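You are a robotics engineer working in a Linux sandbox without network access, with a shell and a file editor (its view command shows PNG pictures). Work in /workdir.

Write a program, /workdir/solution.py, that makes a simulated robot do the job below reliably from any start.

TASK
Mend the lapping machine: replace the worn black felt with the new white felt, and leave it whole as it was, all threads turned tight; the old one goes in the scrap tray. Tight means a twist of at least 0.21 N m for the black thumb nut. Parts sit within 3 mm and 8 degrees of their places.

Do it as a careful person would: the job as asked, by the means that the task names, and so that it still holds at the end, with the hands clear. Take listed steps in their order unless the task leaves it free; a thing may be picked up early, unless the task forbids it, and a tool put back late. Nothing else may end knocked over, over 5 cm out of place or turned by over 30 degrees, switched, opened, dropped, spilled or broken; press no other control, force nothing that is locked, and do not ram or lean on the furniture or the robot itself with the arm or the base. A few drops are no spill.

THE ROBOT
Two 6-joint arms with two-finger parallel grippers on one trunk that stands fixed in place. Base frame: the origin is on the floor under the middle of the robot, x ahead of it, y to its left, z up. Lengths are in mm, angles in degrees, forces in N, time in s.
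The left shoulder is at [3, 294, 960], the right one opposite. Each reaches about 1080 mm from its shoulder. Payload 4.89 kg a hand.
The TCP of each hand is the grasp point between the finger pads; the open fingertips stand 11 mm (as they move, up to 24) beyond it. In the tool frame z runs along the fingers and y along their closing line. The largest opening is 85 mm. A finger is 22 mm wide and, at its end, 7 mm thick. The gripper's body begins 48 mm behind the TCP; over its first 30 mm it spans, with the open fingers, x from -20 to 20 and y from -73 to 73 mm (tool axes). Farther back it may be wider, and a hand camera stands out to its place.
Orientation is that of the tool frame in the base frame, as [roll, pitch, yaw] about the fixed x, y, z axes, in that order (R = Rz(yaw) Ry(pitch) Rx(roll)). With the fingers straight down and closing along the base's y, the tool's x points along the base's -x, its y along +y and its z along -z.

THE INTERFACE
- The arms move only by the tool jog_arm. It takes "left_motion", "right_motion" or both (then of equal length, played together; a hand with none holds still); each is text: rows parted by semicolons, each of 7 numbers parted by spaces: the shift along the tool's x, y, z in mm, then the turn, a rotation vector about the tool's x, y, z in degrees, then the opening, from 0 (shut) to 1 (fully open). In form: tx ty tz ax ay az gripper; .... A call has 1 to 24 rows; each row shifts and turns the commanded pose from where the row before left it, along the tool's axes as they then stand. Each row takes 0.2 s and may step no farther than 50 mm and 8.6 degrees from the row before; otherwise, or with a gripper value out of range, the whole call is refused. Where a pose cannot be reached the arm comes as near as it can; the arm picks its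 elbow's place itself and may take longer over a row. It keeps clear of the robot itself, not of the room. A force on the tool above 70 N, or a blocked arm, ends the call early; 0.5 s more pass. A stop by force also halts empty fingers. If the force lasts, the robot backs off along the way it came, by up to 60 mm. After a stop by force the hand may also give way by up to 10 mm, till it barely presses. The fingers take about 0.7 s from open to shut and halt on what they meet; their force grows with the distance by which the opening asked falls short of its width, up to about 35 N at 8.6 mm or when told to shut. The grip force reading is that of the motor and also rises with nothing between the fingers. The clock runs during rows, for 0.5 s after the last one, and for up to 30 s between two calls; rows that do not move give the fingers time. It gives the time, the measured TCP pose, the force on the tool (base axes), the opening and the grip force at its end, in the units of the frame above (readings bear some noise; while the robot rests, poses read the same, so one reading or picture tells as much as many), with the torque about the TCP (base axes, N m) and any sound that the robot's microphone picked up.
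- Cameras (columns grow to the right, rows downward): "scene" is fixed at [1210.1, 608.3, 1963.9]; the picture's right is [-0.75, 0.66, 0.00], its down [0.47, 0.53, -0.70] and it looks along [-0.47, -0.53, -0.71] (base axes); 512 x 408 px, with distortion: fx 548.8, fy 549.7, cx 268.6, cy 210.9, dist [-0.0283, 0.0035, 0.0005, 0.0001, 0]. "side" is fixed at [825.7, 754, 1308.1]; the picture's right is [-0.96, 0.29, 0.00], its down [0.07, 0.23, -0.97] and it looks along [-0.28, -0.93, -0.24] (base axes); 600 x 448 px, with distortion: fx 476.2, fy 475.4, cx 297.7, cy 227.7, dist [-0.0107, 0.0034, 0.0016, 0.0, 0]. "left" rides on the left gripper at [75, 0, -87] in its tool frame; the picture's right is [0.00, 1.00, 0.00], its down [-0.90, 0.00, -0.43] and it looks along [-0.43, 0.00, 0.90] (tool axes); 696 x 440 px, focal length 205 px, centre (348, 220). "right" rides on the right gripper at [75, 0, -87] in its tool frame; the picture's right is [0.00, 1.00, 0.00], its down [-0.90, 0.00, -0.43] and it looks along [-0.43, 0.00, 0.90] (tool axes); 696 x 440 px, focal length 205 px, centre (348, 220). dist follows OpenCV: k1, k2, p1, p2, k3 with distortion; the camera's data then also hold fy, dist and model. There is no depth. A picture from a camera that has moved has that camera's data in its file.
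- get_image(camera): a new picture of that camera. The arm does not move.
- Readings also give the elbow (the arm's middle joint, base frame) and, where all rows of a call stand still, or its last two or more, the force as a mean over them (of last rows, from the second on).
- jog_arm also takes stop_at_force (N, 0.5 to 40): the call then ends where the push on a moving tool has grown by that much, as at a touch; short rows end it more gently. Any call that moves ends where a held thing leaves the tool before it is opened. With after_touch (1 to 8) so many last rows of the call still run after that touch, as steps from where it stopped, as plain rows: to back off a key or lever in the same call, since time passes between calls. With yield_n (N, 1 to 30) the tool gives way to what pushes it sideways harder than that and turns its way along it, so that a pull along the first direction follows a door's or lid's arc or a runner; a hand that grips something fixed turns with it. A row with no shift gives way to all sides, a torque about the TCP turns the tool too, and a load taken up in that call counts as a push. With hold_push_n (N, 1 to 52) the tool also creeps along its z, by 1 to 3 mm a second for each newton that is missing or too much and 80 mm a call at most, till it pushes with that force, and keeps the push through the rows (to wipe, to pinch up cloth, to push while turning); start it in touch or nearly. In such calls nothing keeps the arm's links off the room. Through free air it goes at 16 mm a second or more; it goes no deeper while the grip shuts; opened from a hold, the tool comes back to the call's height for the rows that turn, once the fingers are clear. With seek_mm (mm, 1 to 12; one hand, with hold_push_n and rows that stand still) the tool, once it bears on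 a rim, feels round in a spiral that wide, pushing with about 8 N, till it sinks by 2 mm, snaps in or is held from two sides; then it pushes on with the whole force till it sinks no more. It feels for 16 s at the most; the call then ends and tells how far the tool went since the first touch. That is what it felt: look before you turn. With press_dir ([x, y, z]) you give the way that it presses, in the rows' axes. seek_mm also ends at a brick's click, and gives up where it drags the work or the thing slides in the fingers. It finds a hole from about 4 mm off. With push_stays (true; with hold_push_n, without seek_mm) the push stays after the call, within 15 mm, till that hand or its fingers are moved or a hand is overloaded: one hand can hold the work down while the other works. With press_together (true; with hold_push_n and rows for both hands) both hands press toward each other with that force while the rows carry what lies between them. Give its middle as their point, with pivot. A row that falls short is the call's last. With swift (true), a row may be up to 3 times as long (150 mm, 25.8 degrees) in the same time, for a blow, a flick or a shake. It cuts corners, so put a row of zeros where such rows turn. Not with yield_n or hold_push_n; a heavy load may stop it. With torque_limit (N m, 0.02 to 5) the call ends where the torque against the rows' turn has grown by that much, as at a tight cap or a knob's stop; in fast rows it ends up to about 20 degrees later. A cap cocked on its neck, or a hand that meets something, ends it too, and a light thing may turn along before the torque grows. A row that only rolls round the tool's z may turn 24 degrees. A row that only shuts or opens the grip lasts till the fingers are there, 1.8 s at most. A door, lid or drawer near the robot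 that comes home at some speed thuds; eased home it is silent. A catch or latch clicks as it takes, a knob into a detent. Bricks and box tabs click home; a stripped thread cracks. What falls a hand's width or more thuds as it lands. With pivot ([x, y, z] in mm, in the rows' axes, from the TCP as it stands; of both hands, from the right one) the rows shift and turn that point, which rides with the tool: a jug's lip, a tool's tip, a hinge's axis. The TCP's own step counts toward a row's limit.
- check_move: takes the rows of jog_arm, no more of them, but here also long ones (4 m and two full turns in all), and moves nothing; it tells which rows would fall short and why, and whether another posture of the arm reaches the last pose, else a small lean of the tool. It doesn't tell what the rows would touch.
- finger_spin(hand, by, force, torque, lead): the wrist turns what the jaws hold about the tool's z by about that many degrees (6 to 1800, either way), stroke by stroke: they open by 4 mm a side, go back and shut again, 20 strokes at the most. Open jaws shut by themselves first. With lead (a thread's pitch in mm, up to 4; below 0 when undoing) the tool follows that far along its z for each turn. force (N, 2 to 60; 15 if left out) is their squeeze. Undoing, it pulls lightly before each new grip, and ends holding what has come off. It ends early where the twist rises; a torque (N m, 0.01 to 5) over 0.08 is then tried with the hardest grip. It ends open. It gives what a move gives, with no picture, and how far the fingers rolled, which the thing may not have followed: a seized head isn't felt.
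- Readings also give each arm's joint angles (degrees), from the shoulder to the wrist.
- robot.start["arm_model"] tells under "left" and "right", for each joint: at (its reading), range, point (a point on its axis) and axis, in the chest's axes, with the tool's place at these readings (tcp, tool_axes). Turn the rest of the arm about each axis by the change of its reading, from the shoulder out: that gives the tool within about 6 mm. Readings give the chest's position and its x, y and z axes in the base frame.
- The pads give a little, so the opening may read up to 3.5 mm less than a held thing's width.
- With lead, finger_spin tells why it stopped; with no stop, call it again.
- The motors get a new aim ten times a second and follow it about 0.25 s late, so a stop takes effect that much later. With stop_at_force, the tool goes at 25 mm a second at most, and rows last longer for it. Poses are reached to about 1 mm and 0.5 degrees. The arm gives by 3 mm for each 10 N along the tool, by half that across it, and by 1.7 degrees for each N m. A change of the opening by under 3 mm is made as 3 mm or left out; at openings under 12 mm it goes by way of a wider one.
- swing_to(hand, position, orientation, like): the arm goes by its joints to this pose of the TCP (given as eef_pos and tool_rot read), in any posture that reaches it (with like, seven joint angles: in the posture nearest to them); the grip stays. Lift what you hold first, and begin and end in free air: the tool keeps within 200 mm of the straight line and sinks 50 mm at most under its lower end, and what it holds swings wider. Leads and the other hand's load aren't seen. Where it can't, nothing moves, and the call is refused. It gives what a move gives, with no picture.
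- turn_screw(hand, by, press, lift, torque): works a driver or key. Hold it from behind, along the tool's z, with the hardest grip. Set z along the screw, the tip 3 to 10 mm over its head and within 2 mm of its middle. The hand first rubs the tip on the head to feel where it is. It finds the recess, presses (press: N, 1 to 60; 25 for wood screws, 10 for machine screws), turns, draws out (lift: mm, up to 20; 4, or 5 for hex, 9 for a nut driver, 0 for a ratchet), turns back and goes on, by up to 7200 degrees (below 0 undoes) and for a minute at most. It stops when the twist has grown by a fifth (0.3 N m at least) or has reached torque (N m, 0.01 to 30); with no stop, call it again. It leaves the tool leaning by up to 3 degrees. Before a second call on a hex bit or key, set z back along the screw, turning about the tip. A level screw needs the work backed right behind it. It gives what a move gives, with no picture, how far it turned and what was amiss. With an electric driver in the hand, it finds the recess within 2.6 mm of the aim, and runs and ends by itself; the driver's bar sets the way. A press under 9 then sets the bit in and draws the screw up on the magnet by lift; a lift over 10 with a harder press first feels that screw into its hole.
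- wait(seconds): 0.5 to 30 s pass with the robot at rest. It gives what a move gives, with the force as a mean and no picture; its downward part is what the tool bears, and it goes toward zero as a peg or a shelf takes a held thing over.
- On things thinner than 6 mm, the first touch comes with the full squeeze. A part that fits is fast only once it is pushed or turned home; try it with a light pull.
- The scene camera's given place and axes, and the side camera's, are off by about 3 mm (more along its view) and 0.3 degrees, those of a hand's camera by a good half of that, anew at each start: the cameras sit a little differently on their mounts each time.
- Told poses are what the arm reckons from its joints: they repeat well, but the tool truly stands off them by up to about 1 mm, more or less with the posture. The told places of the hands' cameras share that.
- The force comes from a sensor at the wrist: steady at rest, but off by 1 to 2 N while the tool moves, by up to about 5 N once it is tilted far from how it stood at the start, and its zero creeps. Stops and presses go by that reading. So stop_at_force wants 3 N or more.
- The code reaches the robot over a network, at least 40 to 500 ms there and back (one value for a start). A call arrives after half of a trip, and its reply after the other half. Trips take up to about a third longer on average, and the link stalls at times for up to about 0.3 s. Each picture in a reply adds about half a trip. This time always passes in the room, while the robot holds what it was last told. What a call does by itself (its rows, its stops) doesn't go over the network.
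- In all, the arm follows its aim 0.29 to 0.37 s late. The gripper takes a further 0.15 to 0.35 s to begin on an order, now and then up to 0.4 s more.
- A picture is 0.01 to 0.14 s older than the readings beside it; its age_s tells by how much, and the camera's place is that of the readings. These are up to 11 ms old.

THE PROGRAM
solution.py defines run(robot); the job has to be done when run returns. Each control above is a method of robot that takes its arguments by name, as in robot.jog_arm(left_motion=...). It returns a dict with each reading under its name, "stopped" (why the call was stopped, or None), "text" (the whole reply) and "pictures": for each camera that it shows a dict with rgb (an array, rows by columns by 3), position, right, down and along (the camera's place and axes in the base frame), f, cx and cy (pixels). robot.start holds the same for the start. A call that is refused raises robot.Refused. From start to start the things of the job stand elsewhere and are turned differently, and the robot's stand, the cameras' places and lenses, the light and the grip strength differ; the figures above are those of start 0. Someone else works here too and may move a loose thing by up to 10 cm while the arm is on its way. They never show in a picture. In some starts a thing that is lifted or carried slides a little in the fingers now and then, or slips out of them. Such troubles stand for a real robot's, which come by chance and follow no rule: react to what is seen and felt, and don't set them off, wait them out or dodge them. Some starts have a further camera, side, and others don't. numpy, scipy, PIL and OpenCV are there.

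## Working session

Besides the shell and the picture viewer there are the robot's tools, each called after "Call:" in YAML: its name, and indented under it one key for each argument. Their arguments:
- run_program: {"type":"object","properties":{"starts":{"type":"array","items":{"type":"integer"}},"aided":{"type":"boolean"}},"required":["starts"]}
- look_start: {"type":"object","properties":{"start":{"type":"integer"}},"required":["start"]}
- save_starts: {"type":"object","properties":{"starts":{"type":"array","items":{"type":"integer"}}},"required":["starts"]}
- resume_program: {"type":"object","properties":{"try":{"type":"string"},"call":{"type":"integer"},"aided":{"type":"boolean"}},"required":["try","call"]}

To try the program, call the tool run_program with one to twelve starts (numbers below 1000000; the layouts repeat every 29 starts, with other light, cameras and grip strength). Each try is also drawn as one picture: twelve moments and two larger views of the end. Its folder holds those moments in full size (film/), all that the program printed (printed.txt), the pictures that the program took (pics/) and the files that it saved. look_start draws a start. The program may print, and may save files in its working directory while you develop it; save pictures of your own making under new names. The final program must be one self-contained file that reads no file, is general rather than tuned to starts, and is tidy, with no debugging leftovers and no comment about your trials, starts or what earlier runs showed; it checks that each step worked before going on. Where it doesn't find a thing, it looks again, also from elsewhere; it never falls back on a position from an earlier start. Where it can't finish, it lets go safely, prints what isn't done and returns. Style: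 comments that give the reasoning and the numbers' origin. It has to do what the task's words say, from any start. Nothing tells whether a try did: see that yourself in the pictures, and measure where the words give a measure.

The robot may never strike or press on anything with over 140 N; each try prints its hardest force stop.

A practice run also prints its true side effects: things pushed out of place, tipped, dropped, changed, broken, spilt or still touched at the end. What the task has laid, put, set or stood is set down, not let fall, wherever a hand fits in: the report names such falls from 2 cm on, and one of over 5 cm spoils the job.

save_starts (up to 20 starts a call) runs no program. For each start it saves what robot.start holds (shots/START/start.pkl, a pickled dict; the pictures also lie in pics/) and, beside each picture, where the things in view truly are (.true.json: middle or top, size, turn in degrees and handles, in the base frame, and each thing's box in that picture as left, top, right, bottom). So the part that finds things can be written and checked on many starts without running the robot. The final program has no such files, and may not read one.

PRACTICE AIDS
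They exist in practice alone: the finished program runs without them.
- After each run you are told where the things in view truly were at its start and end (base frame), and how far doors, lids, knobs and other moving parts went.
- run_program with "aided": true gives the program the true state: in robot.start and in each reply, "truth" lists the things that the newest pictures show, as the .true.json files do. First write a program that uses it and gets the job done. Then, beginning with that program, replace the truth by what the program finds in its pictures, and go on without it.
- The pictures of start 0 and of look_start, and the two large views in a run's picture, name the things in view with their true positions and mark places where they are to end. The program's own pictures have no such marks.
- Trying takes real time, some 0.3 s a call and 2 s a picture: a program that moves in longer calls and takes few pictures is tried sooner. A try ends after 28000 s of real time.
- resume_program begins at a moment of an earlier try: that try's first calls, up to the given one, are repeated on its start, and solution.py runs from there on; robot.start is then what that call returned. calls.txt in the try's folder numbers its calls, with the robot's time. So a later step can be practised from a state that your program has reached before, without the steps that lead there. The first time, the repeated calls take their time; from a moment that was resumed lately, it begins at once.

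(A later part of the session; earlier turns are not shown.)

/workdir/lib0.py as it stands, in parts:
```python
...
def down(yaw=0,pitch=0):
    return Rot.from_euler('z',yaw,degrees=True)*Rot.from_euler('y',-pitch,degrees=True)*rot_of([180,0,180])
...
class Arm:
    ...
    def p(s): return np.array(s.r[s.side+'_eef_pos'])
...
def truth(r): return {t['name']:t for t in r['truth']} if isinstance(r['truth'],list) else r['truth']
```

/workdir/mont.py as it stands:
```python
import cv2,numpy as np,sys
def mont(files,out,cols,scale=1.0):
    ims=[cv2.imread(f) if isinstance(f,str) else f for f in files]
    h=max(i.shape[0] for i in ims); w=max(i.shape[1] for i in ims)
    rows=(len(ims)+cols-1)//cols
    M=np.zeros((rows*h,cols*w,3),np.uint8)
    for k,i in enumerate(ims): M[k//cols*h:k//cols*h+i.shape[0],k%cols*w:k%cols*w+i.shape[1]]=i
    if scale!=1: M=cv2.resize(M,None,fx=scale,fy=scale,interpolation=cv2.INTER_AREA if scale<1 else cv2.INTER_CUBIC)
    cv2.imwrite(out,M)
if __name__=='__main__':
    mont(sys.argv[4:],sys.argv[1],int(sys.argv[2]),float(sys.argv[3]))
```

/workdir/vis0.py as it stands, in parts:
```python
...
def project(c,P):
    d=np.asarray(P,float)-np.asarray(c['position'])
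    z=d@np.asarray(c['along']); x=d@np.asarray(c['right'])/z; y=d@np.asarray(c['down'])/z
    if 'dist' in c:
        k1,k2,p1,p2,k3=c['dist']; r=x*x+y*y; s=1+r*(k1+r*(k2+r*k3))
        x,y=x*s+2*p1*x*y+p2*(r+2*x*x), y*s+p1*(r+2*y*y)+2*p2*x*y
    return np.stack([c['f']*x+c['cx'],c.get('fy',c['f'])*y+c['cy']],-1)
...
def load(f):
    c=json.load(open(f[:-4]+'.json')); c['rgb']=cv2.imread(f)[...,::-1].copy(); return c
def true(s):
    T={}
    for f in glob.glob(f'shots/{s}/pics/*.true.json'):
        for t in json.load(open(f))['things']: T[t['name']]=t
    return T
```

Call:
run_program:
  starts: [0,3,7,9,10,14,16,23]
  aided: true

```text
start 0: the program ran to its end; ended at 31 s after 15 calls; force stops 0; side effects: none; picture: runs/012_start0/film.png
truly, at the start (base frame, mm): lapping machine middle [814.0, -178.0, 1022.0], turned -123.0 degrees; white felt middle [804.0, -47.0, 947.0], turned -108.0 degrees; brass spacer middle [814.0, -178.0, 1044.0], turned -123.0 degrees; yellow cotton mop middle [814.0, -178.0, 1059.0], turned -123.0 degrees; clamp flange middle [814.0, -178.0, 1071.0], turned -123.0 degrees; black thumb nut middle [814.0, -178.0, 1083.0], turned -123.0 degrees; red spindle cap middle [814.0, -178.0, 1104.0], turned -123.0 degrees; worn black felt middle [814.0, -178.0, 1029.0], turned -123.0 degrees; scrap tray top [810.0, 144.0, 944.0], turned -114.0 degrees
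truly, at the end (base frame, mm): lapping machine middle [814.0, -178.0, 1022.0], turned -123.0 degrees; white felt middle [804.0, -47.0, 947.0], turned -108.0 degrees; brass spacer middle [814.0, -178.0, 1044.0], turned -123.0 degrees; yellow cotton mop middle [814.0, -178.0, 1059.0], turned -123.0 degrees; clamp flange middle [814.0, -178.0, 1071.0], turned -123.0 degrees; black thumb nut middle [814.0, -178.0, 1083.0], turned -123.0 degrees; red spindle cap middle [814.0, -178.0, 1104.0], turned -123.0 degrees; worn black felt middle [814.0, -178.0, 1029.0], turned -123.0 degrees; scrap tray top [810.0, 144.0, 944.0], turned -114.0 degrees; bench scale tare button middle [984.0, -40.0, 959.0], slid to -0.0 (shut 0.0, open 2.0); scrap tray middle [810.0, 144.0, 952.0], turned -114.0 degrees; bench scale middle [1070.0, 15.0, 949.0], turned -90.0 degrees; polishing cloth middle [1057.0, -197.0, 941.0], its own corners [[958.0, -94.0, 941.0], [952.0, -291.0, 941.0], [1151.0, -297.0, 941.0], [1157.0, -100.0, 941.0]], 100% lying open; ink pad middle [1035.0, 163.0, 948.0], turned -90.0 degrees; tan leather gift tag middle [975.0, 265.0, 941.0], turned -90.0 degrees; pink leather gift tag middle [1027.0, 265.0, 941.0], turned -90.0 degrees
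truly, parts that move: bench scale tare button slides from 0 (shut) to 2 (open) mm: -0 at the start, -0 to -0 on the way, -0 at the end
felt [804. -47.] [804.0, -47.0, 947.0]

start 3: the program ran to its end; ended at 32 s after 15 calls; force stops 0; side effects: none; picture: runs/012_start3/film.png
truly, at the start (base frame, mm): lapping machine middle [832.0, -235.0, 1022.0], turned -72.0 degrees; white felt middle [806.0, -46.0, 947.0], turned -83.0 degrees; brass spacer middle [832.0, -235.0, 1044.0], turned -72.0 degrees; yellow cotton mop middle [832.0, -235.0, 1059.0], turned -72.0 degrees; clamp flange middle [832.0, -235.0, 1071.0], turned -72.0 degrees; black thumb nut middle [832.0, -235.0, 1083.0], turned -72.0 degrees; red spindle cap middle [832.0, -235.0, 1104.0], turned -72.0 degrees; worn black felt middle [832.0, -235.0, 1029.0], turned -72.0 degrees; scrap tray top [760.0, 87.0, 944.0], turned -92.0 degrees
truly, at the end (base frame, mm): lapping machine middle [832.0, -235.0, 1022.0], turned -72.0 degrees; white felt middle [806.0, -46.0, 947.0], turned -83.0 degrees; brass spacer middle [832.0, -235.0, 1044.0], turned -72.0 degrees; yellow cotton mop middle [832.0, -235.0, 1059.0], turned -72.0 degrees; clamp flange middle [832.0, -235.0, 1071.0], turned -72.0 degrees; black thumb nut middle [832.0, -235.0, 1083.0], turned -72.0 degrees; red spindle cap middle [832.0, -235.0, 1104.0], turned -72.0 degrees; worn black felt middle [832.0, -235.0, 1029.0], turned -72.0 degrees; scrap tray top [760.0, 87.0, 944.0], turned -92.0 degrees; scrap tray middle [760.0, 87.0, 952.0], turned -92.0 degrees; bench scale tare button middle [984.0, -40.0, 959.0], slid to -0.0 (shut 0.0, open 2.0); bench scale middle [1070.0, 15.0, 949.0], turned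 -90.0 degrees; polishing cloth middle [1058.0, -197.0, 941.0], its own corners [[958.0, -93.0, 941.0], [952.0, -291.0, 941.0], [1151.0, -297.0, 941.0], [1157.0, -100.0, 941.0]], 100% lying open; ink pad middle [1035.0, 163.0, 948.0], turned -90.0 degrees; tan leather gift tag middle [975.0, 265.0, 941.0], turned -90.0 degrees; pink leather gift tag middle [1027.0, 265.0, 941.0], turned -90.0 degrees
truly, parts that move: bench scale tare button slides from 0 (shut) to 2 (open) mm: -0 at the start, -0 to -0 on the way, -0 at the end
felt [806. -46.] [806.0, -46.0, 947.0]

start 7: the program ran to its end; ended at 27 s after 15 calls; force stops 0; side effects: none; picture: runs/012_start7/film.png
truly, at the start (base frame, mm): lapping machine middle [635.0, -202.0, 1022.0], turned -100.0 degrees; white felt middle [656.0, 7.0, 947.0], turned -92.0 degrees; brass spacer middle [635.0, -202.0, 1044.0], turned -100.0 degrees; yellow cotton mop middle [635.0, -202.0, 1059.0], turned -100.0 degrees; clamp flange middle [635.0, -202.0, 1071.0], turned -100.0 degrees; black thumb nut middle [635.0, -202.0, 1083.0], turned -100.0 degrees; red spindle cap middle [635.0, -202.0, 1104.0], turned -100.0 degrees; worn black felt middle [635.0, -202.0, 1029.0], turned -100.0 degrees; scrap tray top [714.0, 134.0, 944.0], turned 89.0 degrees
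truly, at the end (base frame, mm): lapping machine middle [635.0, -202.0, 1022.0], turned -100.0 degrees; white felt middle [656.0, 7.0, 947.0], turned -92.0 degrees; brass spacer middle [635.0, -202.0, 1044.0], turned -100.0 degrees; yellow cotton mop middle [635.0, -202.0, 1059.0], turned -100.0 degrees; clamp flange middle [635.0, -202.0, 1071.0], turned -100.0 degrees; black thumb nut middle [635.0, -202.0, 1083.0], turned -100.0 degrees; red spindle cap middle [635.0, -202.0, 1104.0], turned -100.0 degrees; worn black felt middle [635.0, -202.0, 1029.0], turned -100.0 degrees; scrap tray top [714.0, 134.0, 944.0], turned 89.0 degrees; scrap tray middle [714.0, 134.0, 952.0], turned 89.0 degrees; bench scale tare button middle [834.0, 10.0, 959.0], slid to -0.0 (shut 0.0, open 2.0); bench scale middle [920.0, 65.0, 949.0], turned -90.0 degrees; polishing cloth middle [907.0, -147.0, 941.0], its own corners [[808.0, -44.0, 941.0], [802.0, -241.0, 941.0], [1001.0, -247.0, 941.0], [1007.0, -50.0, 941.0]], 100% lying open; ink pad middle [885.0, 213.0, 948.0], turned -90.0 degrees; tan leather gift tag middle [825.0, 315.0, 941.0], turned -90.0 degrees; pink leather gift tag middle [877.0, 315.0, 941.0], turned -90.0 degrees
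truly, parts that move: bench scale tare button slides from 0 (shut) to 2 (open) mm: -0 at the start, -0 to -0 on the way, -0 at the end
felt [656.   7.] [656.0, 7.0, 947.0]

start 9: the program ran to its end; ended at 32 s after 15 calls; force stops 0; side effects: none; picture: runs/012_start9/film.png
truly, at the start (base frame, mm): lapping machine middle [733.0, -224.0, 1022.0], turned -69.0 degrees; white felt middle [745.0, -40.0, 947.0], turned -90.0 degrees; brass spacer middle [733.0, -224.0, 1044.0], turned -69.0 degrees; yellow cotton mop middle [733.0, -224.0, 1059.0], turned -69.0 degrees; clamp flange middle [733.0, -224.0, 1071.0], turned -69.0 degrees; black thumb nut middle [733.0, -224.0, 1083.0], turned -69.0 degrees; red spindle cap middle [733.0, -224.0, 1104.0], turned -69.0 degrees; worn black felt middle [733.0, -224.0, 1029.0], turned -69.0 degrees; scrap tray top [831.0, -72.0, 944.0], turned -94.0 degrees
truly, at the end (base frame, mm): lapping machine middle [733.0, -224.0, 1022.0], turned -69.0 degrees; white felt middle [745.0, -40.0, 947.0], turned -90.0 degrees; brass spacer middle [733.0, -224.0, 1044.0], turned -69.0 degrees; yellow cotton mop middle [733.0, -224.0, 1059.0], turned -69.0 degrees; clamp flange middle [733.0, -224.0, 1071.0], turned -69.0 degrees; black thumb nut middle [733.0, -224.0, 1083.0], turned -69.0 degrees; red spindle cap middle [733.0, -224.0, 1104.0], turned -69.0 degrees; worn black felt middle [733.0, -224.0, 1029.0], turned -69.0 degrees; scrap tray top [831.0, -72.0, 944.0], turned -94.0 degrees; scrap tray middle [831.0, -72.0, 952.0], turned -94.0 degrees; bench scale tare button middle [934.0, -40.0, 959.0], slid to -0.0 (shut 0.0, open 2.0); bench scale middle [1020.0, 15.0, 949.0], turned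 -90.0 degrees; polishing cloth middle [1008.0, -197.0, 941.0], its own corners [[908.0, -93.0, 941.0], [902.0, -291.0, 941.0], [1101.0, -297.0, 941.0], [1107.0, -100.0, 941.0]], 100% lying open; ink pad middle [985.0, 163.0, 948.0], turned -90.0 degrees; tan leather gift tag middle [925.0, 265.0, 941.0], turned -90.0 degrees; pink leather gift tag middle [977.0, 265.0, 941.0], turned -90.0 degrees
truly, parts that move: bench scale tare button slides from 0 (shut) to 2 (open) mm: -0 at the start, -0 to -0 on the way, -0 at the end
felt [745. -40.] [745.0, -40.0, 947.0]

start 10: the program ran to its end; ended at 29 s after 15 calls; force stops 1, the hardest at 74 N; side effects: lm nut is still touched; picture: runs/012_start10/film.png
truly, at the start (base frame, mm): lapping machine middle [797.0, -137.0, 1022.0], turned -107.0 degrees; white felt middle [852.0, -43.0, 947.0], turned -119.0 degrees; brass spacer middle [797.0, -137.0, 1044.0], turned -107.0 degrees; yellow cotton mop middle [797.0, -137.0, 1059.0], turned -107.0 degrees; clamp flange middle [797.0, -137.0, 1071.0], turned -107.0 degrees; black thumb nut middle [797.0, -137.0, 1083.0], turned -107.0 degrees; red spindle cap middle [797.0, -137.0, 1104.0], turned -107.0 degrees; worn black felt middle [797.0, -137.0, 1029.0], turned -107.0 degrees; scrap tray top [865.0, 91.0, 944.0], turned -60.0 degrees
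truly, at the end (base frame, mm): lapping machine middle [797.0, -136.0, 1022.0], turned -107.0 degrees; white felt middle [852.0, -43.0, 947.0], turned -119.0 degrees; brass spacer middle [797.0, -136.0, 1044.0], turned -107.0 degrees; yellow cotton mop middle [797.0, -136.0, 1059.0], turned -107.0 degrees; clamp flange middle [797.0, -136.0, 1071.0], turned -107.0 degrees; black thumb nut middle [797.0, -136.0, 1083.0], turned -123.0 degrees; red spindle cap middle [797.0, -136.0, 1104.0], turned -109.0 degrees; worn black felt middle [797.0, -136.0, 1029.0], turned -107.0 degrees; scrap tray top [865.0, 91.0, 944.0], turned -60.0 degrees; scrap tray middle [865.0, 91.0, 952.0], turned -60.0 degrees; bench scale tare button middle [984.0, 10.0, 959.0], slid to -0.0 (shut 0.0, open 2.0); polishing cloth middle [1058.0, -147.0, 941.0], its own corners [[958.0, -43.0, 941.0], [952.0, -241.0, 941.0], [1151.0, -247.0, 941.0], [1157.0, -50.0, 941.0]], 100% lying open; bench scale middle [1070.0, 65.0, 949.0], turned -90.0 degrees; ink pad middle [1035.0, 213.0, 948.0], turned -90.0 degrees; tan leather gift tag middle [975.0, 315.0, 941.0], turned -90.0 degrees
truly, parts that move: bench scale tare button slides from 0 (shut) to 2 (open) mm: -0 at the start, -0 to -0 on the way, -0 at the end
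felt [852. -43.] [852.0, -43.0, 947.0]

start 14: the program ran to its end; ended at 28 s after 15 calls; force stops 0; side effects: none; picture: runs/012_start14/film.png
truly, at the start (base frame, mm): lapping machine middle [667.0, -183.0, 1022.0], turned -124.0 degrees; white felt middle [744.0, -18.0, 947.0], turned -112.0 degrees; brass spacer middle [667.0, -183.0, 1044.0], turned -124.0 degrees; yellow cotton mop middle [667.0, -183.0, 1059.0], turned -124.0 degrees; clamp flange middle [667.0, -183.0, 1071.0], turned -124.0 degrees; black thumb nut middle [667.0, -183.0, 1083.0], turned -124.0 degrees; red spindle cap middle [667.0, -183.0, 1104.0], turned -124.0 degrees; worn black felt middle [667.0, -183.0, 1029.0], turned -124.0 degrees; scrap tray top [693.0, 101.0, 944.0], turned -89.0 degrees
truly, at the end (base frame, mm): lapping machine middle [667.0, -183.0, 1022.0], turned -124.0 degrees; white felt middle [744.0, -18.0, 947.0], turned -112.0 degrees; brass spacer middle [667.0, -183.0, 1044.0], turned -124.0 degrees; yellow cotton mop middle [667.0, -183.0, 1059.0], turned -124.0 degrees; clamp flange middle [667.0, -183.0, 1071.0], turned -124.0 degrees; black thumb nut middle [667.0, -183.0, 1083.0], turned -124.0 degrees; red spindle cap middle [667.0, -183.0, 1104.0], turned -124.0 degrees; worn black felt middle [667.0, -183.0, 1029.0], turned -124.0 degrees; scrap tray top [693.0, 101.0, 944.0], turned -89.0 degrees; bench scale tare button middle [834.0, -40.0, 959.0], slid to -0.0 (shut 0.0, open 2.0); scrap tray middle [693.0, 101.0, 952.0], turned -89.0 degrees; bench scale middle [920.0, 15.0, 949.0], turned -90.0 degrees; polishing cloth middle [907.0, -197.0, 941.0], its own corners [[808.0, -94.0, 941.0], [802.0, -291.0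, 941.0], [1001.0, -297.0, 941.0], [1007.0, -100.0, 941.0]], 100% lying open; ink pad middle [885.0, 163.0, 948.0], turned -90.0 degrees; tan leather gift tag middle [825.0, 265.0, 941.0], turned -90.0 degrees; pink leather gift tag middle [877.0, 265.0, 941.0], turned -90.0 degrees
truly, parts that move: bench scale tare button slides from 0 (shut) to 2 (open) mm: -0 at the start, -0 to -0 on the way, -0 at the end
felt [744. -18.] [744.0, -18.0, 947.0]

start 16: the program ran to its end; ended at 33 s after 15 calls; force stops 0; side effects: none; picture: runs/012_start16/film.png
truly, at the start (base frame, mm): lapping machine middle [721.0, 6.0, 1022.0], turned -83.0 degrees; white felt middle [669.0, 196.0, 947.0], turned -88.0 degrees; brass spacer middle [721.0, 6.0, 1044.0], turned -83.0 degrees; yellow cotton mop middle [721.0, 6.0, 1059.0], turned -83.0 degrees; clamp flange middle [721.0, 6.0, 1071.0], turned -83.0 degrees; black thumb nut middle [721.0, 6.0, 1083.0], turned -83.0 degrees; red spindle cap middle [721.0, 6.0, 1104.0], turned -83.0 degrees; worn black felt middle [721.0, 6.0, 1029.0], turned -83.0 degrees; scrap tray top [808.0, 187.0, 944.0], turned 98.0 degrees
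truly, at the end (base frame, mm): lapping machine middle [721.0, 6.0, 1022.0], turned -83.0 degrees; white felt middle [669.0, 196.0, 947.0], turned -88.0 degrees; brass spacer middle [721.0, 6.0, 1044.0], turned -83.0 degrees; yellow cotton mop middle [721.0, 6.0, 1059.0], turned -83.0 degrees; clamp flange middle [721.0, 6.0, 1071.0], turned -83.0 degrees; black thumb nut middle [721.0, 6.0, 1083.0], turned -83.0 degrees; red spindle cap middle [721.0, 6.0, 1104.0], turned -83.0 degrees; worn black felt middle [721.0, 6.0, 1029.0], turned -83.0 degrees; scrap tray top [808.0, 187.0, 944.0], turned 98.0 degrees; scrap tray middle [808.0, 187.0, 952.0], turned 98.0 degrees; bench scale tare button middle [934.0, 110.0, 959.0], slid to -0.0 (shut 0.0, open 2.0); ink pad middle [985.0, 313.0, 948.0], turned -90.0 degrees; tan leather gift tag middle [925.0, 415.0, 941.0], turned -90.0 degrees; bench scale middle [1020.0, 165.0, 949.0], turned -90.0 degrees; pink leather gift tag middle [977.0, 415.0, 941.0], turned -90.0 degrees; polishing cloth middle [1008.0, -47.0, 941.0], its own corners [[908.0, 56.0, 941.0], [902.0, -141.0, 941.0], [1101.0, -147.0, 941.0], [1107.0, 50.0, 941.0]], 100% lying open
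truly, parts that move: bench scale tare button slides from 0 (shut) to 2 (open) mm: -0 at the start, -0 to -0 on the way, -0 at the end
felt [669. 196.] [669.0, 196.0, 947.0]

start 23: the program ran to its end; ended at 26 s after 15 calls; force stops 0; side effects: none; picture: runs/012_start23/film.png
truly, at the start (base frame, mm): lapping machine middle [698.0, -60.0, 1022.0], turned -66.0 degrees; white felt middle [678.0, 65.0, 947.0], turned -101.0 degrees; brass spacer middle [698.0, -60.0, 1044.0], turned -66.0 degrees; yellow cotton mop middle [698.0, -60.0, 1059.0], turned -66.0 degrees; clamp flange middle [698.0, -60.0, 1071.0], turned -66.0 degrees; black thumb nut middle [698.0, -60.0, 1083.0], turned -66.0 degrees; red spindle cap middle [698.0, -60.0, 1104.0], turned -66.0 degrees; worn black felt middle [698.0, -60.0, 1029.0], turned -66.0 degrees; scrap tray top [715.0, 233.0, 944.0], turned -75.0 degrees
truly, at the end (base frame, mm): lapping machine middle [698.0, -60.0, 1022.0], turned -66.0 degrees; white felt middle [678.0, 65.0, 947.0], turned -101.0 degrees; brass spacer middle [698.0, -60.0, 1044.0], turned -66.0 degrees; yellow cotton mop middle [698.0, -60.0, 1059.0], turned -66.0 degrees; clamp flange middle [698.0, -60.0, 1071.0], turned -66.0 degrees; black thumb nut middle [698.0, -60.0, 1083.0], turned -66.0 degrees; red spindle cap middle [698.0, -60.0, 1104.0], turned -66.0 degrees; worn black felt middle [698.0, -60.0, 1029.0], turned -66.0 degrees; scrap tray top [715.0, 233.0, 944.0], turned -75.0 degrees; bench scale tare button middle [834.0, 60.0, 959.0], slid to -0.0 (shut 0.0, open 2.0); scrap tray middle [715.0, 233.0, 952.0], turned -75.0 degrees; bench scale middle [920.0, 115.0, 949.0], turned -90.0 degrees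; polishing cloth middle [908.0, -97.0, 941.0], its own corners [[808.0, 7.0, 941.0], [802.0, -191.0, 941.0], [1001.0, -197.0, 941.0], [1007.0, 0.0, 941.0]], 100% lying open; ink pad middle [885.0, 263.0, 948.0], turned -90.0 degrees; tan leather gift tag middle [825.0, 365.0, 941.0], turned -90.0 degrees; pink leather gift tag middle [877.0, 365.0, 941.0], turned -90.0 degrees
truly, parts that move: bench scale tare button slides from 0 (shut) to 2 (open) mm: -0 at the start, -0 to -0 on the way, -0 at the end
felt [678.  65.] [678.0, 65.0, 947.0]
```

```bash
cd /workdir; ls runs | tail -8; ls runs/*_start16 runs/*_start16/pics
```

```text
012_start0
012_start10
012_start14
012_start16
012_start23
012_start3
012_start7
012_start9
runs/012_start16:
calls.txt
film
film.png
pics
printed.txt
solution.py
truth.pkl

runs/012_start16/pics:
000_left.json
000_left.png
000_right.json
000_right.png
000_scene.json
000_scene.png
000_side.json
000_side.png
004_right.json
004_right.png
008_right.json
008_right.png
010_right.json
010_right.png
013_right.json
013_right.png
018_right.json
018_right.png
019_scene.json
019_scene.png
```

```bash
cd /workdir; python3 - <<'E'
import cv2,glob
from mont import mont
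ims=[]
for s in (0,3,7,9,14,16):
    fs=sorted(glob.glob(f'runs/012_start{s}/pics/*right.png'))[1:]
    ims+=[cv2.imread(fs[i]) for i in (0,1,4)]
mont(ims,'v/m1.png',3,0.7)
E
```

```text
(no output)
```

View /workdir/v/m1.png

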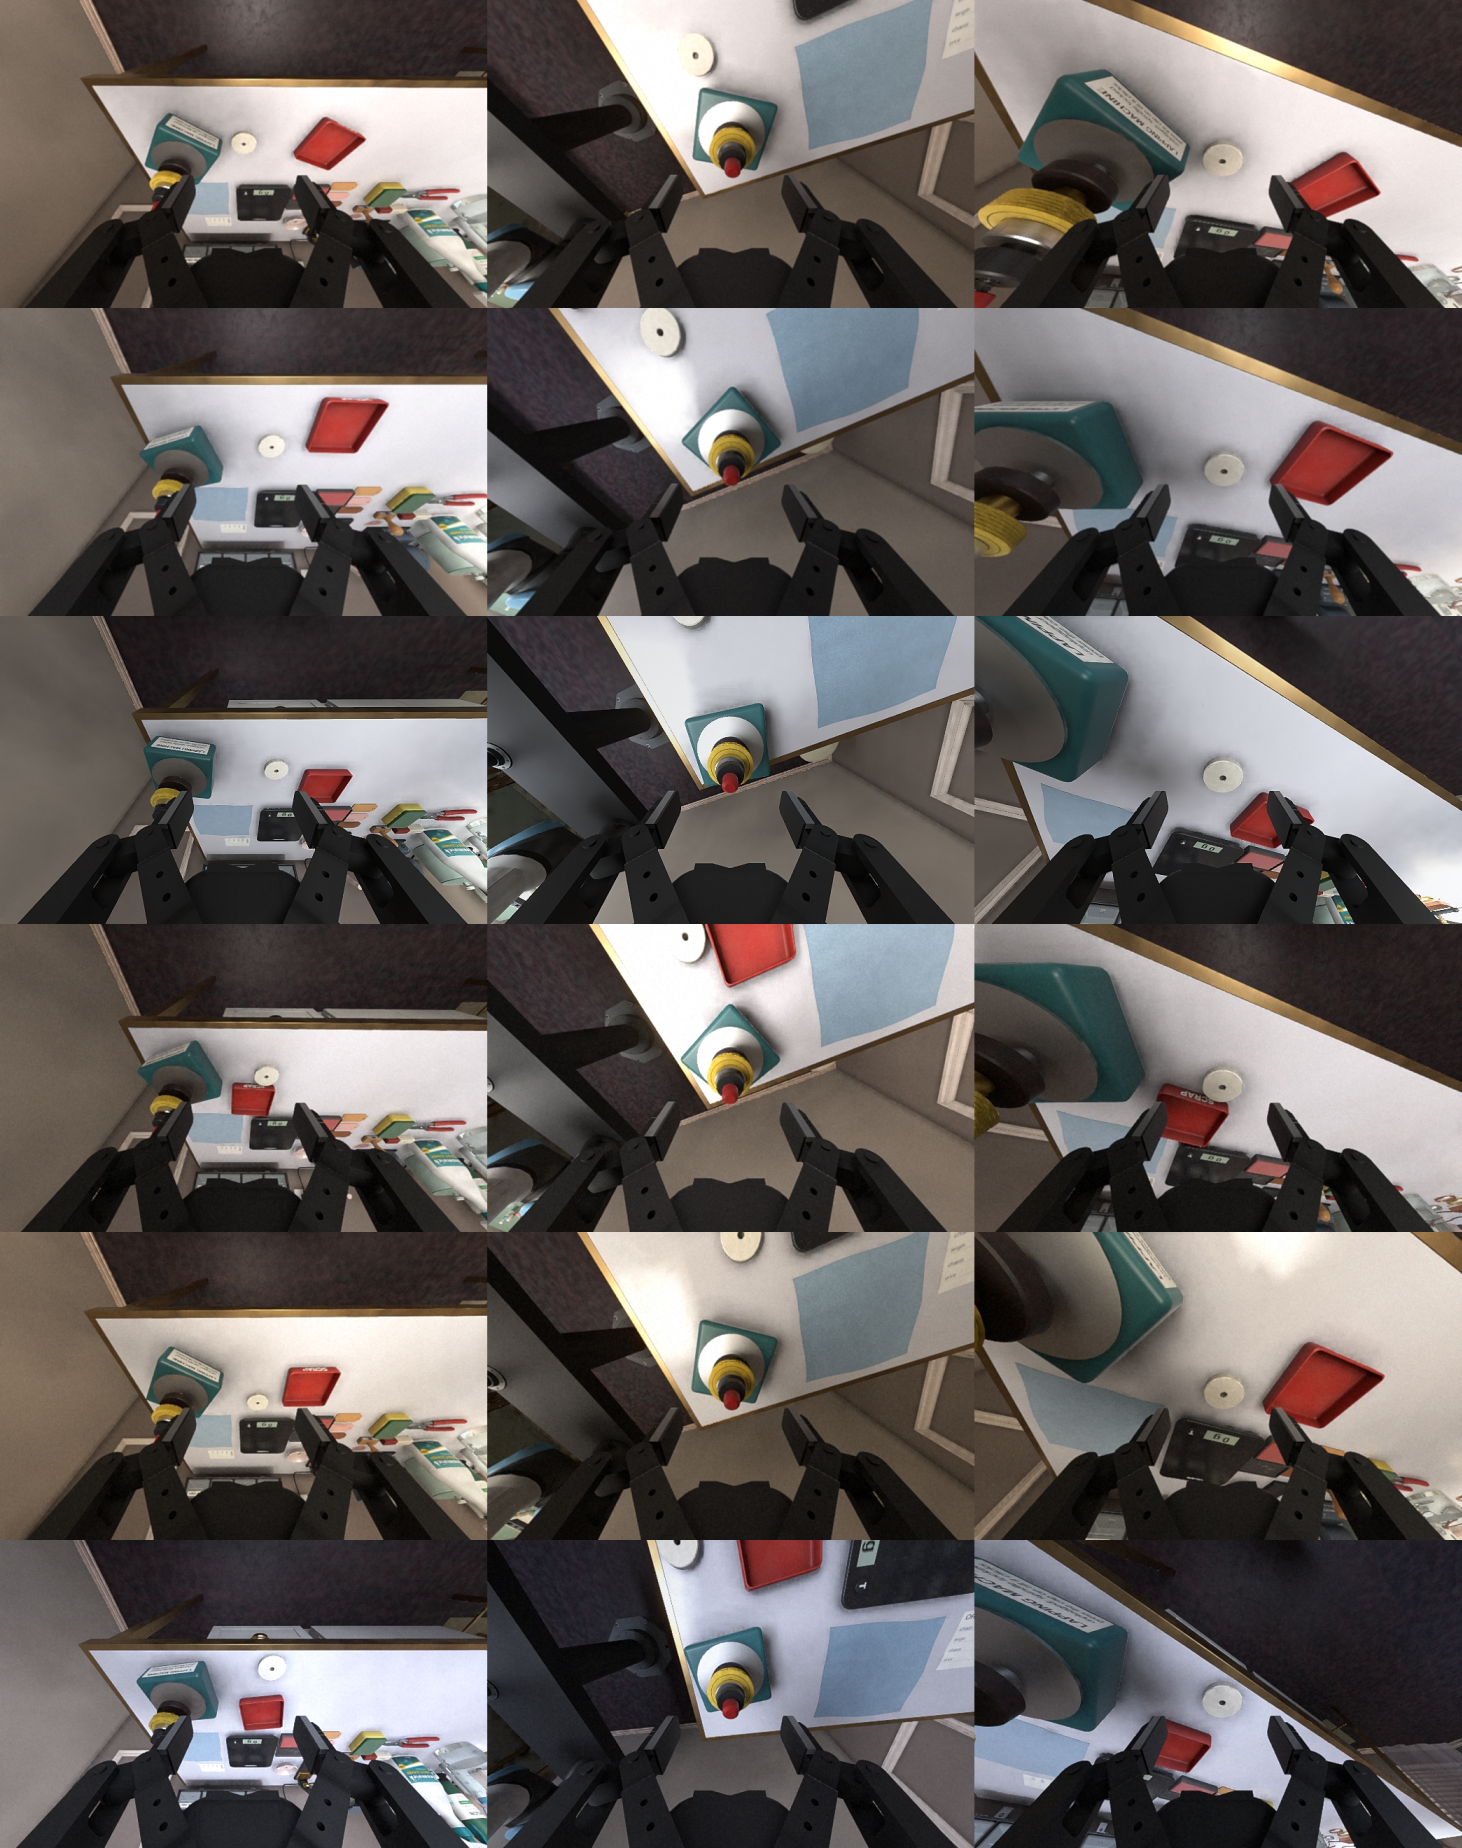

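```bash
mkdir -p /workdir/src; cd /workdir; cat > src/a_head.py <<'E'
"""Change the felt of the lapping machine.

From the top down the spindle carries a snap-on cap, a thumb nut, a flange, a mop, a spacer and
the worn felt. The right hand takes them off one by one, parks them on the table, lays the worn
felt in the scrap tray and builds the stack up again on the new felt. The left hand only watches.

Lengths are in mm, angles in degrees, forces in N and torques in N m, all in the base frame
unless said otherwise. The place of a round part is the middle of its underside.
"""
from dataclasses import dataclass

import cv2
import numpy as np
from scipy.optimize import least_squares
from scipy.spatial.transform import Rotation

UP = np.array([0.0, 0.0, 1.0])

# Sizes of the bench and the machine, as measured with the hand camera and by touch.
TABLE = 940.0
HOUSING_SIDE, HOUSING_TOP = 125.0, TABLE + 62
SPINDLE_TOP = TABLE + 164
BORE = 10.0  # of all the loose discs; the spindle is 8 mm thick
TRAY_SIDE, TRAY_WALL, TRAY_FLOOR, TRAY_RIM = 110.0, 5.0, TABLE + 4, TABLE + 24

# Weights of red, green and blue that make a thing stand out from whatever lies round it.
RED, YELLOW, NOT_TEAL = (1, -1, 0), (0.6, 0.4, -1), (1, -1, 0)
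DARK, LIGHT = (-0.33, -0.33, -0.33), (0.33, 0.33, 0.33)


@dataclass(frozen=True)
class Part:
    name: str
    diameter: float
    height: float
    seat: float  # height of the underside when the part is in its place on the machine
    colour: str
    contrast: tuple
    chamfer: float = 0.5  # by so much the outline lies below the top

    @property
    def radius(self):
        return self.diameter / 2


PLATE = Part("steel plate", 110, 2, HOUSING_TOP, "bare", NOT_TEAL, 0)
OLD_FELT = Part("worn black felt", 58, 14, TABLE + 82, "dark", DARK)
NEW_FELT = Part("white felt", 58, 14, TABLE + 82, "white", LIGHT)
SPACER = Part("brass spacer", 24, 16, TABLE + 96, "yellow", YELLOW)
MOP = Part("yellow cotton mop", 58, 14, TABLE + 112, "yellow", YELLOW, 1.5)
FLANGE = Part("clamp flange", 36, 10, TABLE + 126, "grey", DARK)
NUT = Part("black thumb nut", 30, 15, TABLE + 136, "dark", DARK)
CAP = Part("red spindle cap", 16, 17, TABLE + 156, "red", RED, 2.2)


class Trouble(Exception):
    """A step that could not be done; the message says which."""


def at(xy, z):
    return np.array([xy[0], xy[1], z], float)


def unit(v):
    return v / np.linalg.norm(v, axis=-1, keepdims=True)


def direction(angle):
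    """Level unit vector(s) at that angle from the base's x."""
    a = np.radians(angle)
    return np.stack([np.cos(a), np.sin(a), np.zeros_like(a)], -1)


def lattice(*ranges):
    """All combinations of the given values, one to a row."""
    return np.stack(np.meshgrid(*ranges, indexing="ij"), -1).reshape(-1, len(ranges))


def span(half, step):
    n = int(round(half / step))
    return np.arange(-n, n + 1) * step


# The map of the bench: all that the right arm can reach, in cells of 2 mm.
CELL = 2.0
MAP_CORNER = np.array([300.0, -560.0])
MAP_SHAPE = (440, 540)
MAP_XY = (MAP_CORNER + CELL * lattice(*map(np.arange, MAP_SHAPE))).reshape(*MAP_SHAPE, 2)


def cells(points):
    """Index of the map cells under the points."""
    index = np.rint((np.asarray(points)[..., :2] - MAP_CORNER) / CELL).astype(int)
    return np.clip(index[..., 0], 0, MAP_SHAPE[0] - 1), np.clip(index[..., 1], 0, MAP_SHAPE[1] - 1)


def map_plane(z):
    return np.dstack([MAP_XY, np.full(MAP_SHAPE, z)])


def round_kernel(radius):
    size = 2 * int(round(radius / CELL)) + 1
    return cv2.getStructuringElement(cv2.MORPH_ELLIPSE, (size, size))


def square_distance(xy, centre, yaw):
    """Half the side of the square about that centre, turned by yaw, on which the points lie."""
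    offset = xy - centre
    return np.maximum(abs(offset @ direction(yaw)[:2]), abs(offset @ direction(yaw + 90)[:2]))
E
cat > src/b_vision.py <<'E'


# ---------------------------------------------------------------------------------- seeing

class View:
    """A picture with its camera. Colours are scaled so that the table top is (1, 1, 1)."""

    def __init__(self, picture, mount=np.zeros(6)):
        self.picture = picture
        self.remount(mount)
        rgb = cv2.GaussianBlur(np.asarray(picture["rgb"], np.float32), (0, 0), 0.7)
        # The table is the one large light thing in view, so the brightest quarter is mostly table.
        pixels = rgb[::3, ::3].reshape(-1, 3)
        level = pixels.sum(1)
        light = pixels[level >= 0.7 * np.percentile(level, 95)]
        unclipped = light[light.max(1) < 250]
        tint = np.median(unit(unclipped if len(unclipped) > 500 else light), 0)
        self.image = rgb / (tint * np.median(np.linalg.norm(light, axis=1))).astype(np.float32)

    def remount(self, mount):
        """Correct the told place of the camera by a shift and a turn in its own axes."""
        told = np.array([self.picture[key] for key in ("right", "down", "along")], float)
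        self.eye = np.asarray(self.picture["position"], float) + mount[:3] @ told
        self.axes = Rotation.from_rotvec(mount[3:], degrees=True).as_matrix() @ told

    def project(self, points):
        camera = self.picture
        local = (points - self.eye) @ self.axes.T
        depth = np.maximum(local[..., 2], 1e-3)
        x, y = np.clip(local[..., 0] / depth, -3, 3), np.clip(local[..., 1] / depth, -3, 3)
        if "dist" in camera:
            k1, k2, p1, p2, k3 = camera["dist"]
            rr = np.minimum(x * x + y * y, 1.0)
            gain = 1 + rr * (k1 + rr * (k2 + rr * k3))
            x, y = (x * gain + 2 * p1 * x * y + p2 * (rr + 2 * x * x),
                    y * gain + 2 * p2 * x * y + p1 * (rr + 2 * y * y))
        pixel = np.stack([camera["f"] * x + camera["cx"],
                          camera.get("fy", camera["f"]) * y + camera["cy"]], -1)
        return np.where(local[..., 2:] > 1, pixel, -100.0)

    def sample(self, pixels):
        """Colours at the pixels; NaN outside the picture."""
        flat = pixels.reshape(-1, 2).astype(np.float32)
        # cv2.remap wants a two-dimensional map with sides under 32767.
        grid = np.resize(flat, (len(flat) // 1024 + 1, 1024, 2))
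        found = cv2.remap(self.image, grid, None, cv2.INTER_LINEAR, borderValue=(np.nan,) * 3)
        return found.reshape(-1, 3)[:len(flat)].reshape(*pixels.shape[:-1], 3)

    def colours(self, points):
        return self.sample(self.project(points))

    def pixel_size(self, point):
        return np.linalg.norm(point - self.eye, axis=-1) / self.picture["f"]


def is_colour(rgb, name):
    """Which colours are of the named kind. The limits leave room for shade and colour casts."""
    r, g, b = np.moveaxis(rgb, -1, 0)
    level = (r + g + b) / 3
    if name == "red":
        return (r > 1.55 * g) & (r > 1.55 * b) & (r > 0.2) & (g < 1.4 * b + 0.03)
    if name == "yellow":
        return (g > 1.35 * b) & (r > 0.95 * g) & (r > 0.15)
    if name == "teal":
        return (g > 1.35 * r) & (b > 0.75 * g) & (b < 1.25 * g) & (g > 0.12)
    if name == "dark":
        return level < 0.42
    if name == "bare":
        return (g < 1.2 * r) & (level > 0.12)
    tinted = np.maximum(abs(r - g), abs(b - g)) / (level + 0.05)
    if name == "grey":
        return (tinted < 0.22) & (level > 0.2)
    if name == "white":
        return (tinted < 0.25) & (level > 0.55)
    if name == "table":
        return (tinted < 0.1) & (level > 0.55)
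    raise ValueError(name)


def rings(view, places, axis, radius, height, angle):
    """Points round upright parts, and the way round at each; angle 0 faces the camera."""
    toward = view.eye - places
    toward = unit(toward - (toward @ axis)[:, None] * axis)[:, None]
    across = np.cross(axis, toward)
    cos, sin = np.cos(np.radians(angle))[:, None], np.sin(np.radians(angle))[:, None]
    outward = cos * toward + sin * across
    points = places[:, None] + np.reshape(radius, (-1, 1)) * outward + np.reshape(height, (-1, 1)) * axis
    return points, cos * across - sin * toward


def edges(part):
    """A part's edges as rows of radius, height, angle, and the way that the edge runs.

    The way is 0 for an edge that runs round the part, and 1 or -1 for one that runs up or down.
    """
    def arc(radius, height, first, last, count):
        return [(radius, height, angle, 0) for angle in np.linspace(first, last, count)]

    if part is PLATE:  # the stack hides the far side
        return np.array(arc(part.radius, 0.5, -110, 110, 40))
    top = part.height - part.chamfer
    if part in (NEW_FELT, FLANGE):  # their sides hardly differ from the table
        return np.array(arc(part.radius, top, 0, 352, 45) + arc(BORE / 2, top, 0, 340, 18))
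    rows = arc(part.radius, top, 100, 260, 20) + arc(part.radius, 0.3, -70, 70, 18)
    if part.height > part.radius:
        rows += [(part.radius, height, 85 * way, way)
                 for height in np.linspace(0.2, 0.8, 5) * top for way in (1, -1)]
    return np.array(rows)


def edge_score(view, part, places, axis=UP, reach=1.0):
    """How well the picture's edges follow the part's, from 0 to 1, for each of the places."""
    radius, height, angle, way = edges(part).T
    points, along = rings(view, places, axis, radius, height, angle)
    along = np.where(way[:, None] == 0, along, way[:, None] * axis)
    pixels = view.project(points)
    tangent = unit(view.project(points + 0.1 * along) - pixels + 1e-9)
    outward = reach * np.stack([-tangent[..., 1], tangent[..., 0]], -1)
    step = (view.sample(pixels - outward) - view.sample(pixels + outward)) @ np.float32(part.contrast)
    if part in (NEW_FELT, FLANGE):  # either may be lighter or darker than what is behind it
        step = abs(step)
    step = np.maximum(np.nan_to_num(step), 0)
    # Levelling off keeps one strong edge from outweighing the rest of the outline.
    return (step / (step + 0.12)).mean(1)


def colour_score(view, part, places, axis=UP):
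    """Share of the part's top that has its colour, for each of the places."""
    angle = np.linspace(-110, 110, 12) if part is PLATE else np.arange(0.0, 360, 30)
    radius = 0.5 * part.radius if part is CAP else max(0.75 * part.radius, BORE / 2 + 3.5)
    face = view.colours(rings(view, places, axis, radius, part.height, angle)[0])
    share = is_colour(face, part.colour).mean(1)
    if part is PLATE:
        housing = view.colours(rings(view, places, axis, part.radius + 3.5, 0, angle)[0])
        share = share * is_colour(housing, "teal").mean(1)
    if part is NEW_FELT:  # only its dark bore tells it from the bare table
        bore = view.colours(places + part.height * axis).mean(-1)
        share = share * (bore < 0.88 * np.median(face.mean(-1), 1))
    return share


def refine(view, part, place, axis=UP, ways=np.eye(3)[:2], reach=2.0):
    """The place, within about reach along the two ways, at which the edges fit best."""
    for half, step in ((reach, reach / 5), (reach / 4, reach / 20)):
        trials = place + lattice(span(half, step), span(half, step)) @ ways
        score = edge_score(view, part, trials, axis)
        place = trials[score.argmax()]
    return place, score.max() * colour_score(view, part, place[None], axis)[0]


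def find_round(view, part, z, near=None, within=None):
    """Best place and score of an upright part at height z, near a point or anywhere on the map."""
    if near is None:
        xy = MAP_XY.reshape(-1, 2)
    else:
        xy = np.asarray(near)[:2] + lattice(span(within, 1.5), span(within, 1.5))
    places = np.column_stack([xy, np.full(len(xy), z)])
    probe = places + part.height * UP + (0 if part is CAP else 0.7 * part.radius) * unit(
        (view.eye - places) * [1, 1, 0])
    places = places[is_colour(view.colours(probe), part.colour)]
    if len(places):
        colour = colour_score(view, part, places)
        places, colour = places[colour > 0.45], colour[colour > 0.45]
    if not len(places):
        return None, 0.0
    score = np.concatenate([edge_score(view, part, chunk, reach=1.5)
                            for chunk in np.array_split(places, len(places) // 4000 + 1)])
    return refine(view, part, places[(score * colour).argmax()])


def housing_yaw(views, xy):
    """The turn of the square housing: its four corners show teal where its sides do not."""
    yaws = np.arange(0.0, 90, 2)
    angle, radius = lattice([45, 135, 225, 315], [68, 72, 76, 80]).T
    corners = at(xy, HOUSING_TOP - 2) + radius[:, None] * direction(yaws[:, None] + angle)
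    votes = sum(is_colour(view.colours(corners), "teal").sum(1) for view in views)
    return np.degrees(np.angle(np.exp(4j * np.radians(yaws)) @ votes ** 2)) / 4


def find_tray(view):
    """Middle, turn and score of the red tray. Dark things such as the fingers count as unseen."""
    rim, foot = (view.colours(map_plane(z)) for z in (TRAY_RIM - 1, TABLE + 2))
    # Only within the tray's own square is it red both at the rim's height and at the table's.
    red = is_colour(rim, "red") & is_colour(foot, "red")
    other = (is_colour(rim, "white") | is_colour(foot, "white"))
    evidence = red.astype(np.float32) - other
    offsets = CELL * lattice(span(50, 1), span(50, 1)).reshape(101, 101, 2)
    best = (None, 0.0, 0.0)
    for yaw in np.arange(0.0, 90, 5):
        half = square_distance(offsets, 0, yaw)
        inside = half < TRAY_SIDE / 2 - 2
        round_it = (half > TRAY_SIDE / 2) & (half < TRAY_SIDE / 2 + 14)
        pattern = inside / inside.sum() - 0.5 * round_it / round_it.sum()
        fit = cv2.filter2D(evidence, -1, pattern.astype(np.float32)) / 1.5
        index = np.unravel_index(fit.argmax(), fit.shape)
        if fit[index] > best[2]:
            best = (MAP_XY[index], yaw, float(fit[index]))
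    return best


def bare_table(view):
    """Map of where this view shows bare table: the largest smooth patch of its colour."""
    plane = map_plane(TABLE)
    rgb = view.colours(plane)
    level = np.nan_to_num(rgb.mean(-1))
    smooth = cv2.morphologyEx(level, cv2.MORPH_GRADIENT, np.ones((3, 3), np.uint8)) < 0.12
    near = view.pixel_size(plane) < 2.5
    mask = (is_colour(rgb, "table") & smooth & near).astype(np.uint8)
    mask = cv2.morphologyEx(mask, cv2.MORPH_OPEN, round_kernel(6))
    count, labels, stats, _ = cv2.connectedComponentsWithStats(mask)
    if count < 2:
        return np.zeros(MAP_SHAPE, bool)
    return labels == 1 + stats[1:, cv2.CC_STAT_AREA].argmax()


def calibrate(views, guess):
    """The hand camera's true mount and the spindle's place, from views all round the spindle.

    An error of the mount turns with the wrist while the machine stays, so the two part cleanly.
    The cap stands where held parts will be and the plate far below it: together they fix both
    the shift and the turn. Returns the mount, the place and the largest misfit in pixels.
    """
    marks = []
    for view in views:
        plate, score = find_round(view, PLATE, PLATE.seat, guess, 25)
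        if score < 0.3:
            continue
        cap, cap_score = find_round(view, CAP, CAP.seat, plate, 6)
        for place, height in [(plate, 0)] + ([(cap, CAP.height / 2)] if cap_score > 0.3 else []):
            marks.append((view, place[2] + height, view.project(place + height * UP)))
    if len(marks) < 5:
        return None, None, np.inf

    def misfit(q):
        rows = []
        for view, z, pixel in marks:
            view.remount(q[:6])
            rows.append(view.project(at(q[6:], z)) - pixel)
        # A fit is good to some 0.3 px; the mount is told to be within about 1.5 mm and 0.2 degrees.
        return np.concatenate([np.ravel(rows) / 0.3, q[:3] / 1.5, q[3:6] / 0.2])

    fit = least_squares(misfit, np.r_[np.zeros(6), guess[:2]], loss="soft_l1", x_scale=1.0)
    return fit.x[:6], fit.x[6:], 0.3 * abs(misfit(fit.x)[:-6]).max()
E
cat > build.sh <<'E'
cd /workdir; cat src/[a-y]_*.py > sol.py
E
sh build.sh; cat > t2.py <<'E'
from sol import *; from vis0 import load,true; import pickle,time,glob
np.set_printoptions(precision=1,suppress=True)
t=time.time()
for s in range(40):
    d=pickle.load(open(f'shots/{s}/start.pkl','rb')); T=true(s); v=View(d['pictures']['scene'])
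    m,ms=find_round(v,PLATE,PLATE.seat); f,fs=find_round(v,NEW_FELT,TABLE); tr,ty,ts=find_tray(v)
    tt=T['scrap tray']; c=tt.get('top') or tt['centre']
    e=lambda p,c: np.inf if p is None else np.linalg.norm(p[:2]-c[:2])
    print(s,'m %.1f %.2f | f %.1f %.2f | t %.1f %.0f %.2f'%(e(m,T['lapping machine']['centre']),ms,e(f,T['white felt']['centre']),fs,e(tr,c),(ty-tt['yaw']+45)%90-45,ts), end='\n' if s%2 else '     ')
print(time.time()-t)
for s in (0,3,7,9,10,14,16,23):
    T=pickle.load(open(f'runs/012_start{s}/truth.pkl','rb')); m=np.array(T['lapping machine']['centre'][:2])
    fs=sorted(glob.glob(f'runs/012_start{s}/pics/*right.png'))[1:]
    V=[View(load(f)) for f in fs]
    mount,xy,err=calibrate(V[1:4],m+3)
    for v in V: v.remount(mount)
    f,sc=find_round(V[4],NEW_FELT,TABLE); f0,sc0=find_round(V[0],NEW_FELT,TABLE); tr=find_tray(V[0])
    print(s,mount[:3],mount[3:].round(2)*10,'spindle',xy-m,'err %.2f'%err,'yaw %.0f'%((housing_yaw(V[1:4],xy)-T['lapping machine']['yaw']+45)%90-45),'felt',f[:2]-T['white felt']['centre'][:2],'%.2f'%sc,f0[:2]-T['white felt']['centre'][:2],'%.2f'%sc0,'tray',tr[0]-T['scrap tray']['top'][:2],'%.2f'%tr[2])
E
python3 t2.py
```

```text
0 m 4.3 0.44 | f 3.5 0.67 | t 2.0 -1 0.90     1 m 4.9 0.16 | f 2.8 0.61 | t 2.2 0 0.91
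2 m 9.2 0.42 | f 9.6 0.69 | t 8.5 -1 0.90     3 m 0.7 0.36 | f 2.2 0.67 | t 2.2 2 0.97
4 m 2.8 0.27 | f 4.8 0.54 | t 3.2 -1 0.92     5 m 6.5 0.38 | f 6.7 0.59 | t 6.3 -1 0.96
6 m 5.9 0.36 | f 4.8 0.58 | t 6.1 -1 0.94     7 m 3.8 0.28 | f 4.9 0.52 | t 4.5 1 0.92
8 m 6.6 0.41 | f 5.3 0.65 | t 5.7 1 0.94     9 m 5.4 0.46 | f 4.2 0.60 | t 6.7 -1 0.98
10 m 3.9 0.42 | f 3.8 0.68 | t 5.1 0 0.96     11 m 0.9 0.45 | f 1.3 0.67 | t 0.0 -2 0.98
12 m 2.9 0.43 | f 2.9 0.62 | t 5.7 0 0.98     13 m 2.8 0.35 | f 1.7 0.59 | t 2.2 -2 0.92
14 m 3.6 0.25 | f 6.8 0.53 | t 5.1 -1 0.92     15 m 2.4 0.39 | f 1.8 0.65 | t 3.2 -2 0.95
16 m 4.8 0.41 | f 3.5 0.68 | t 4.1 2 0.93     17 m 5.2 0.08 | f 4.0 0.59 | t 4.2 1 0.88
18 m 7.9 0.31 | f 6.0 0.64 | t 5.8 0 0.94     19 m 2.3 0.38 | f 3.2 0.63 | t 2.2 -1 0.97
20 m 7.8 0.32 | f 9.7 0.68 | t 8.9 3 0.93     21 m 3.4 0.39 | f 4.1 0.67 | t 4.1 1 0.92
22 m 5.6 0.17 | f 4.9 0.62 | t 5.4 0 0.95     23 m 7.5 0.35 | f 7.9 0.45 | t 11.0 0 0.98
24 m 2.8 0.15 | f 5.8 0.58 | t 5.8 2 0.95     25 m 6.9 0.35 | f 5.2 0.64 | t 5.0 1 0.92
26 m 8.8 0.44 | f 8.1 0.71 | t 9.2 -1 0.93     27 m 2.5 0.42 | f 2.2 0.69 | t 2.8 -1 0.85
28 m 7.8 0.34 | f 6.8 0.70 | t 5.1 0 0.90     29 m 4.7 0.41 | f 3.8 0.66 | t 2.0 -1 0.94
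30 m 11.4 0.43 | f 10.1 0.61 | t 8.5 0 0.93     31 m 1.9 0.44 | f 1.5 0.65 | t 1.0 -1 0.95
32 m 3.2 0.43 | f 2.8 0.68 | t 2.2 2 0.89     33 m 3.2 0.18 | f 5.3 0.61 | t 5.1 -1 0.92
34 m 5.3 0.42 | f 4.1 0.53 | t 4.0 -1 0.99     35 m 4.7 0.37 | f 5.3 0.66 | t 4.2 -1 0.95
36 m 1.9 0.42 | f 1.2 0.68 | t 2.0 1 0.99     37 m 1.2 0.37 | f 1.1 0.67 | t 0.0 1 0.91
38 m 1.4 0.33 | f 1.1 0.72 | t 2.2 -1 0.91     39 m inf 0.00 | f 2.3 0.59 | t 3.2 0 0.93
254.1729929447174Traceback (most recent call last):
  File "/workdir/t2.py", line 16, in <module>
    for v in V: v.remount(mount)
                ~~~~~~~~~^^^^^^^
  File "/workdir/sol.py", line 132, in remount
    self.eye = np.asarray(self.picture["position"], float) + mount[:3] @ told
                                                             ~~~~~^^^^
TypeError: 'NoneType' object is not subscriptable
```

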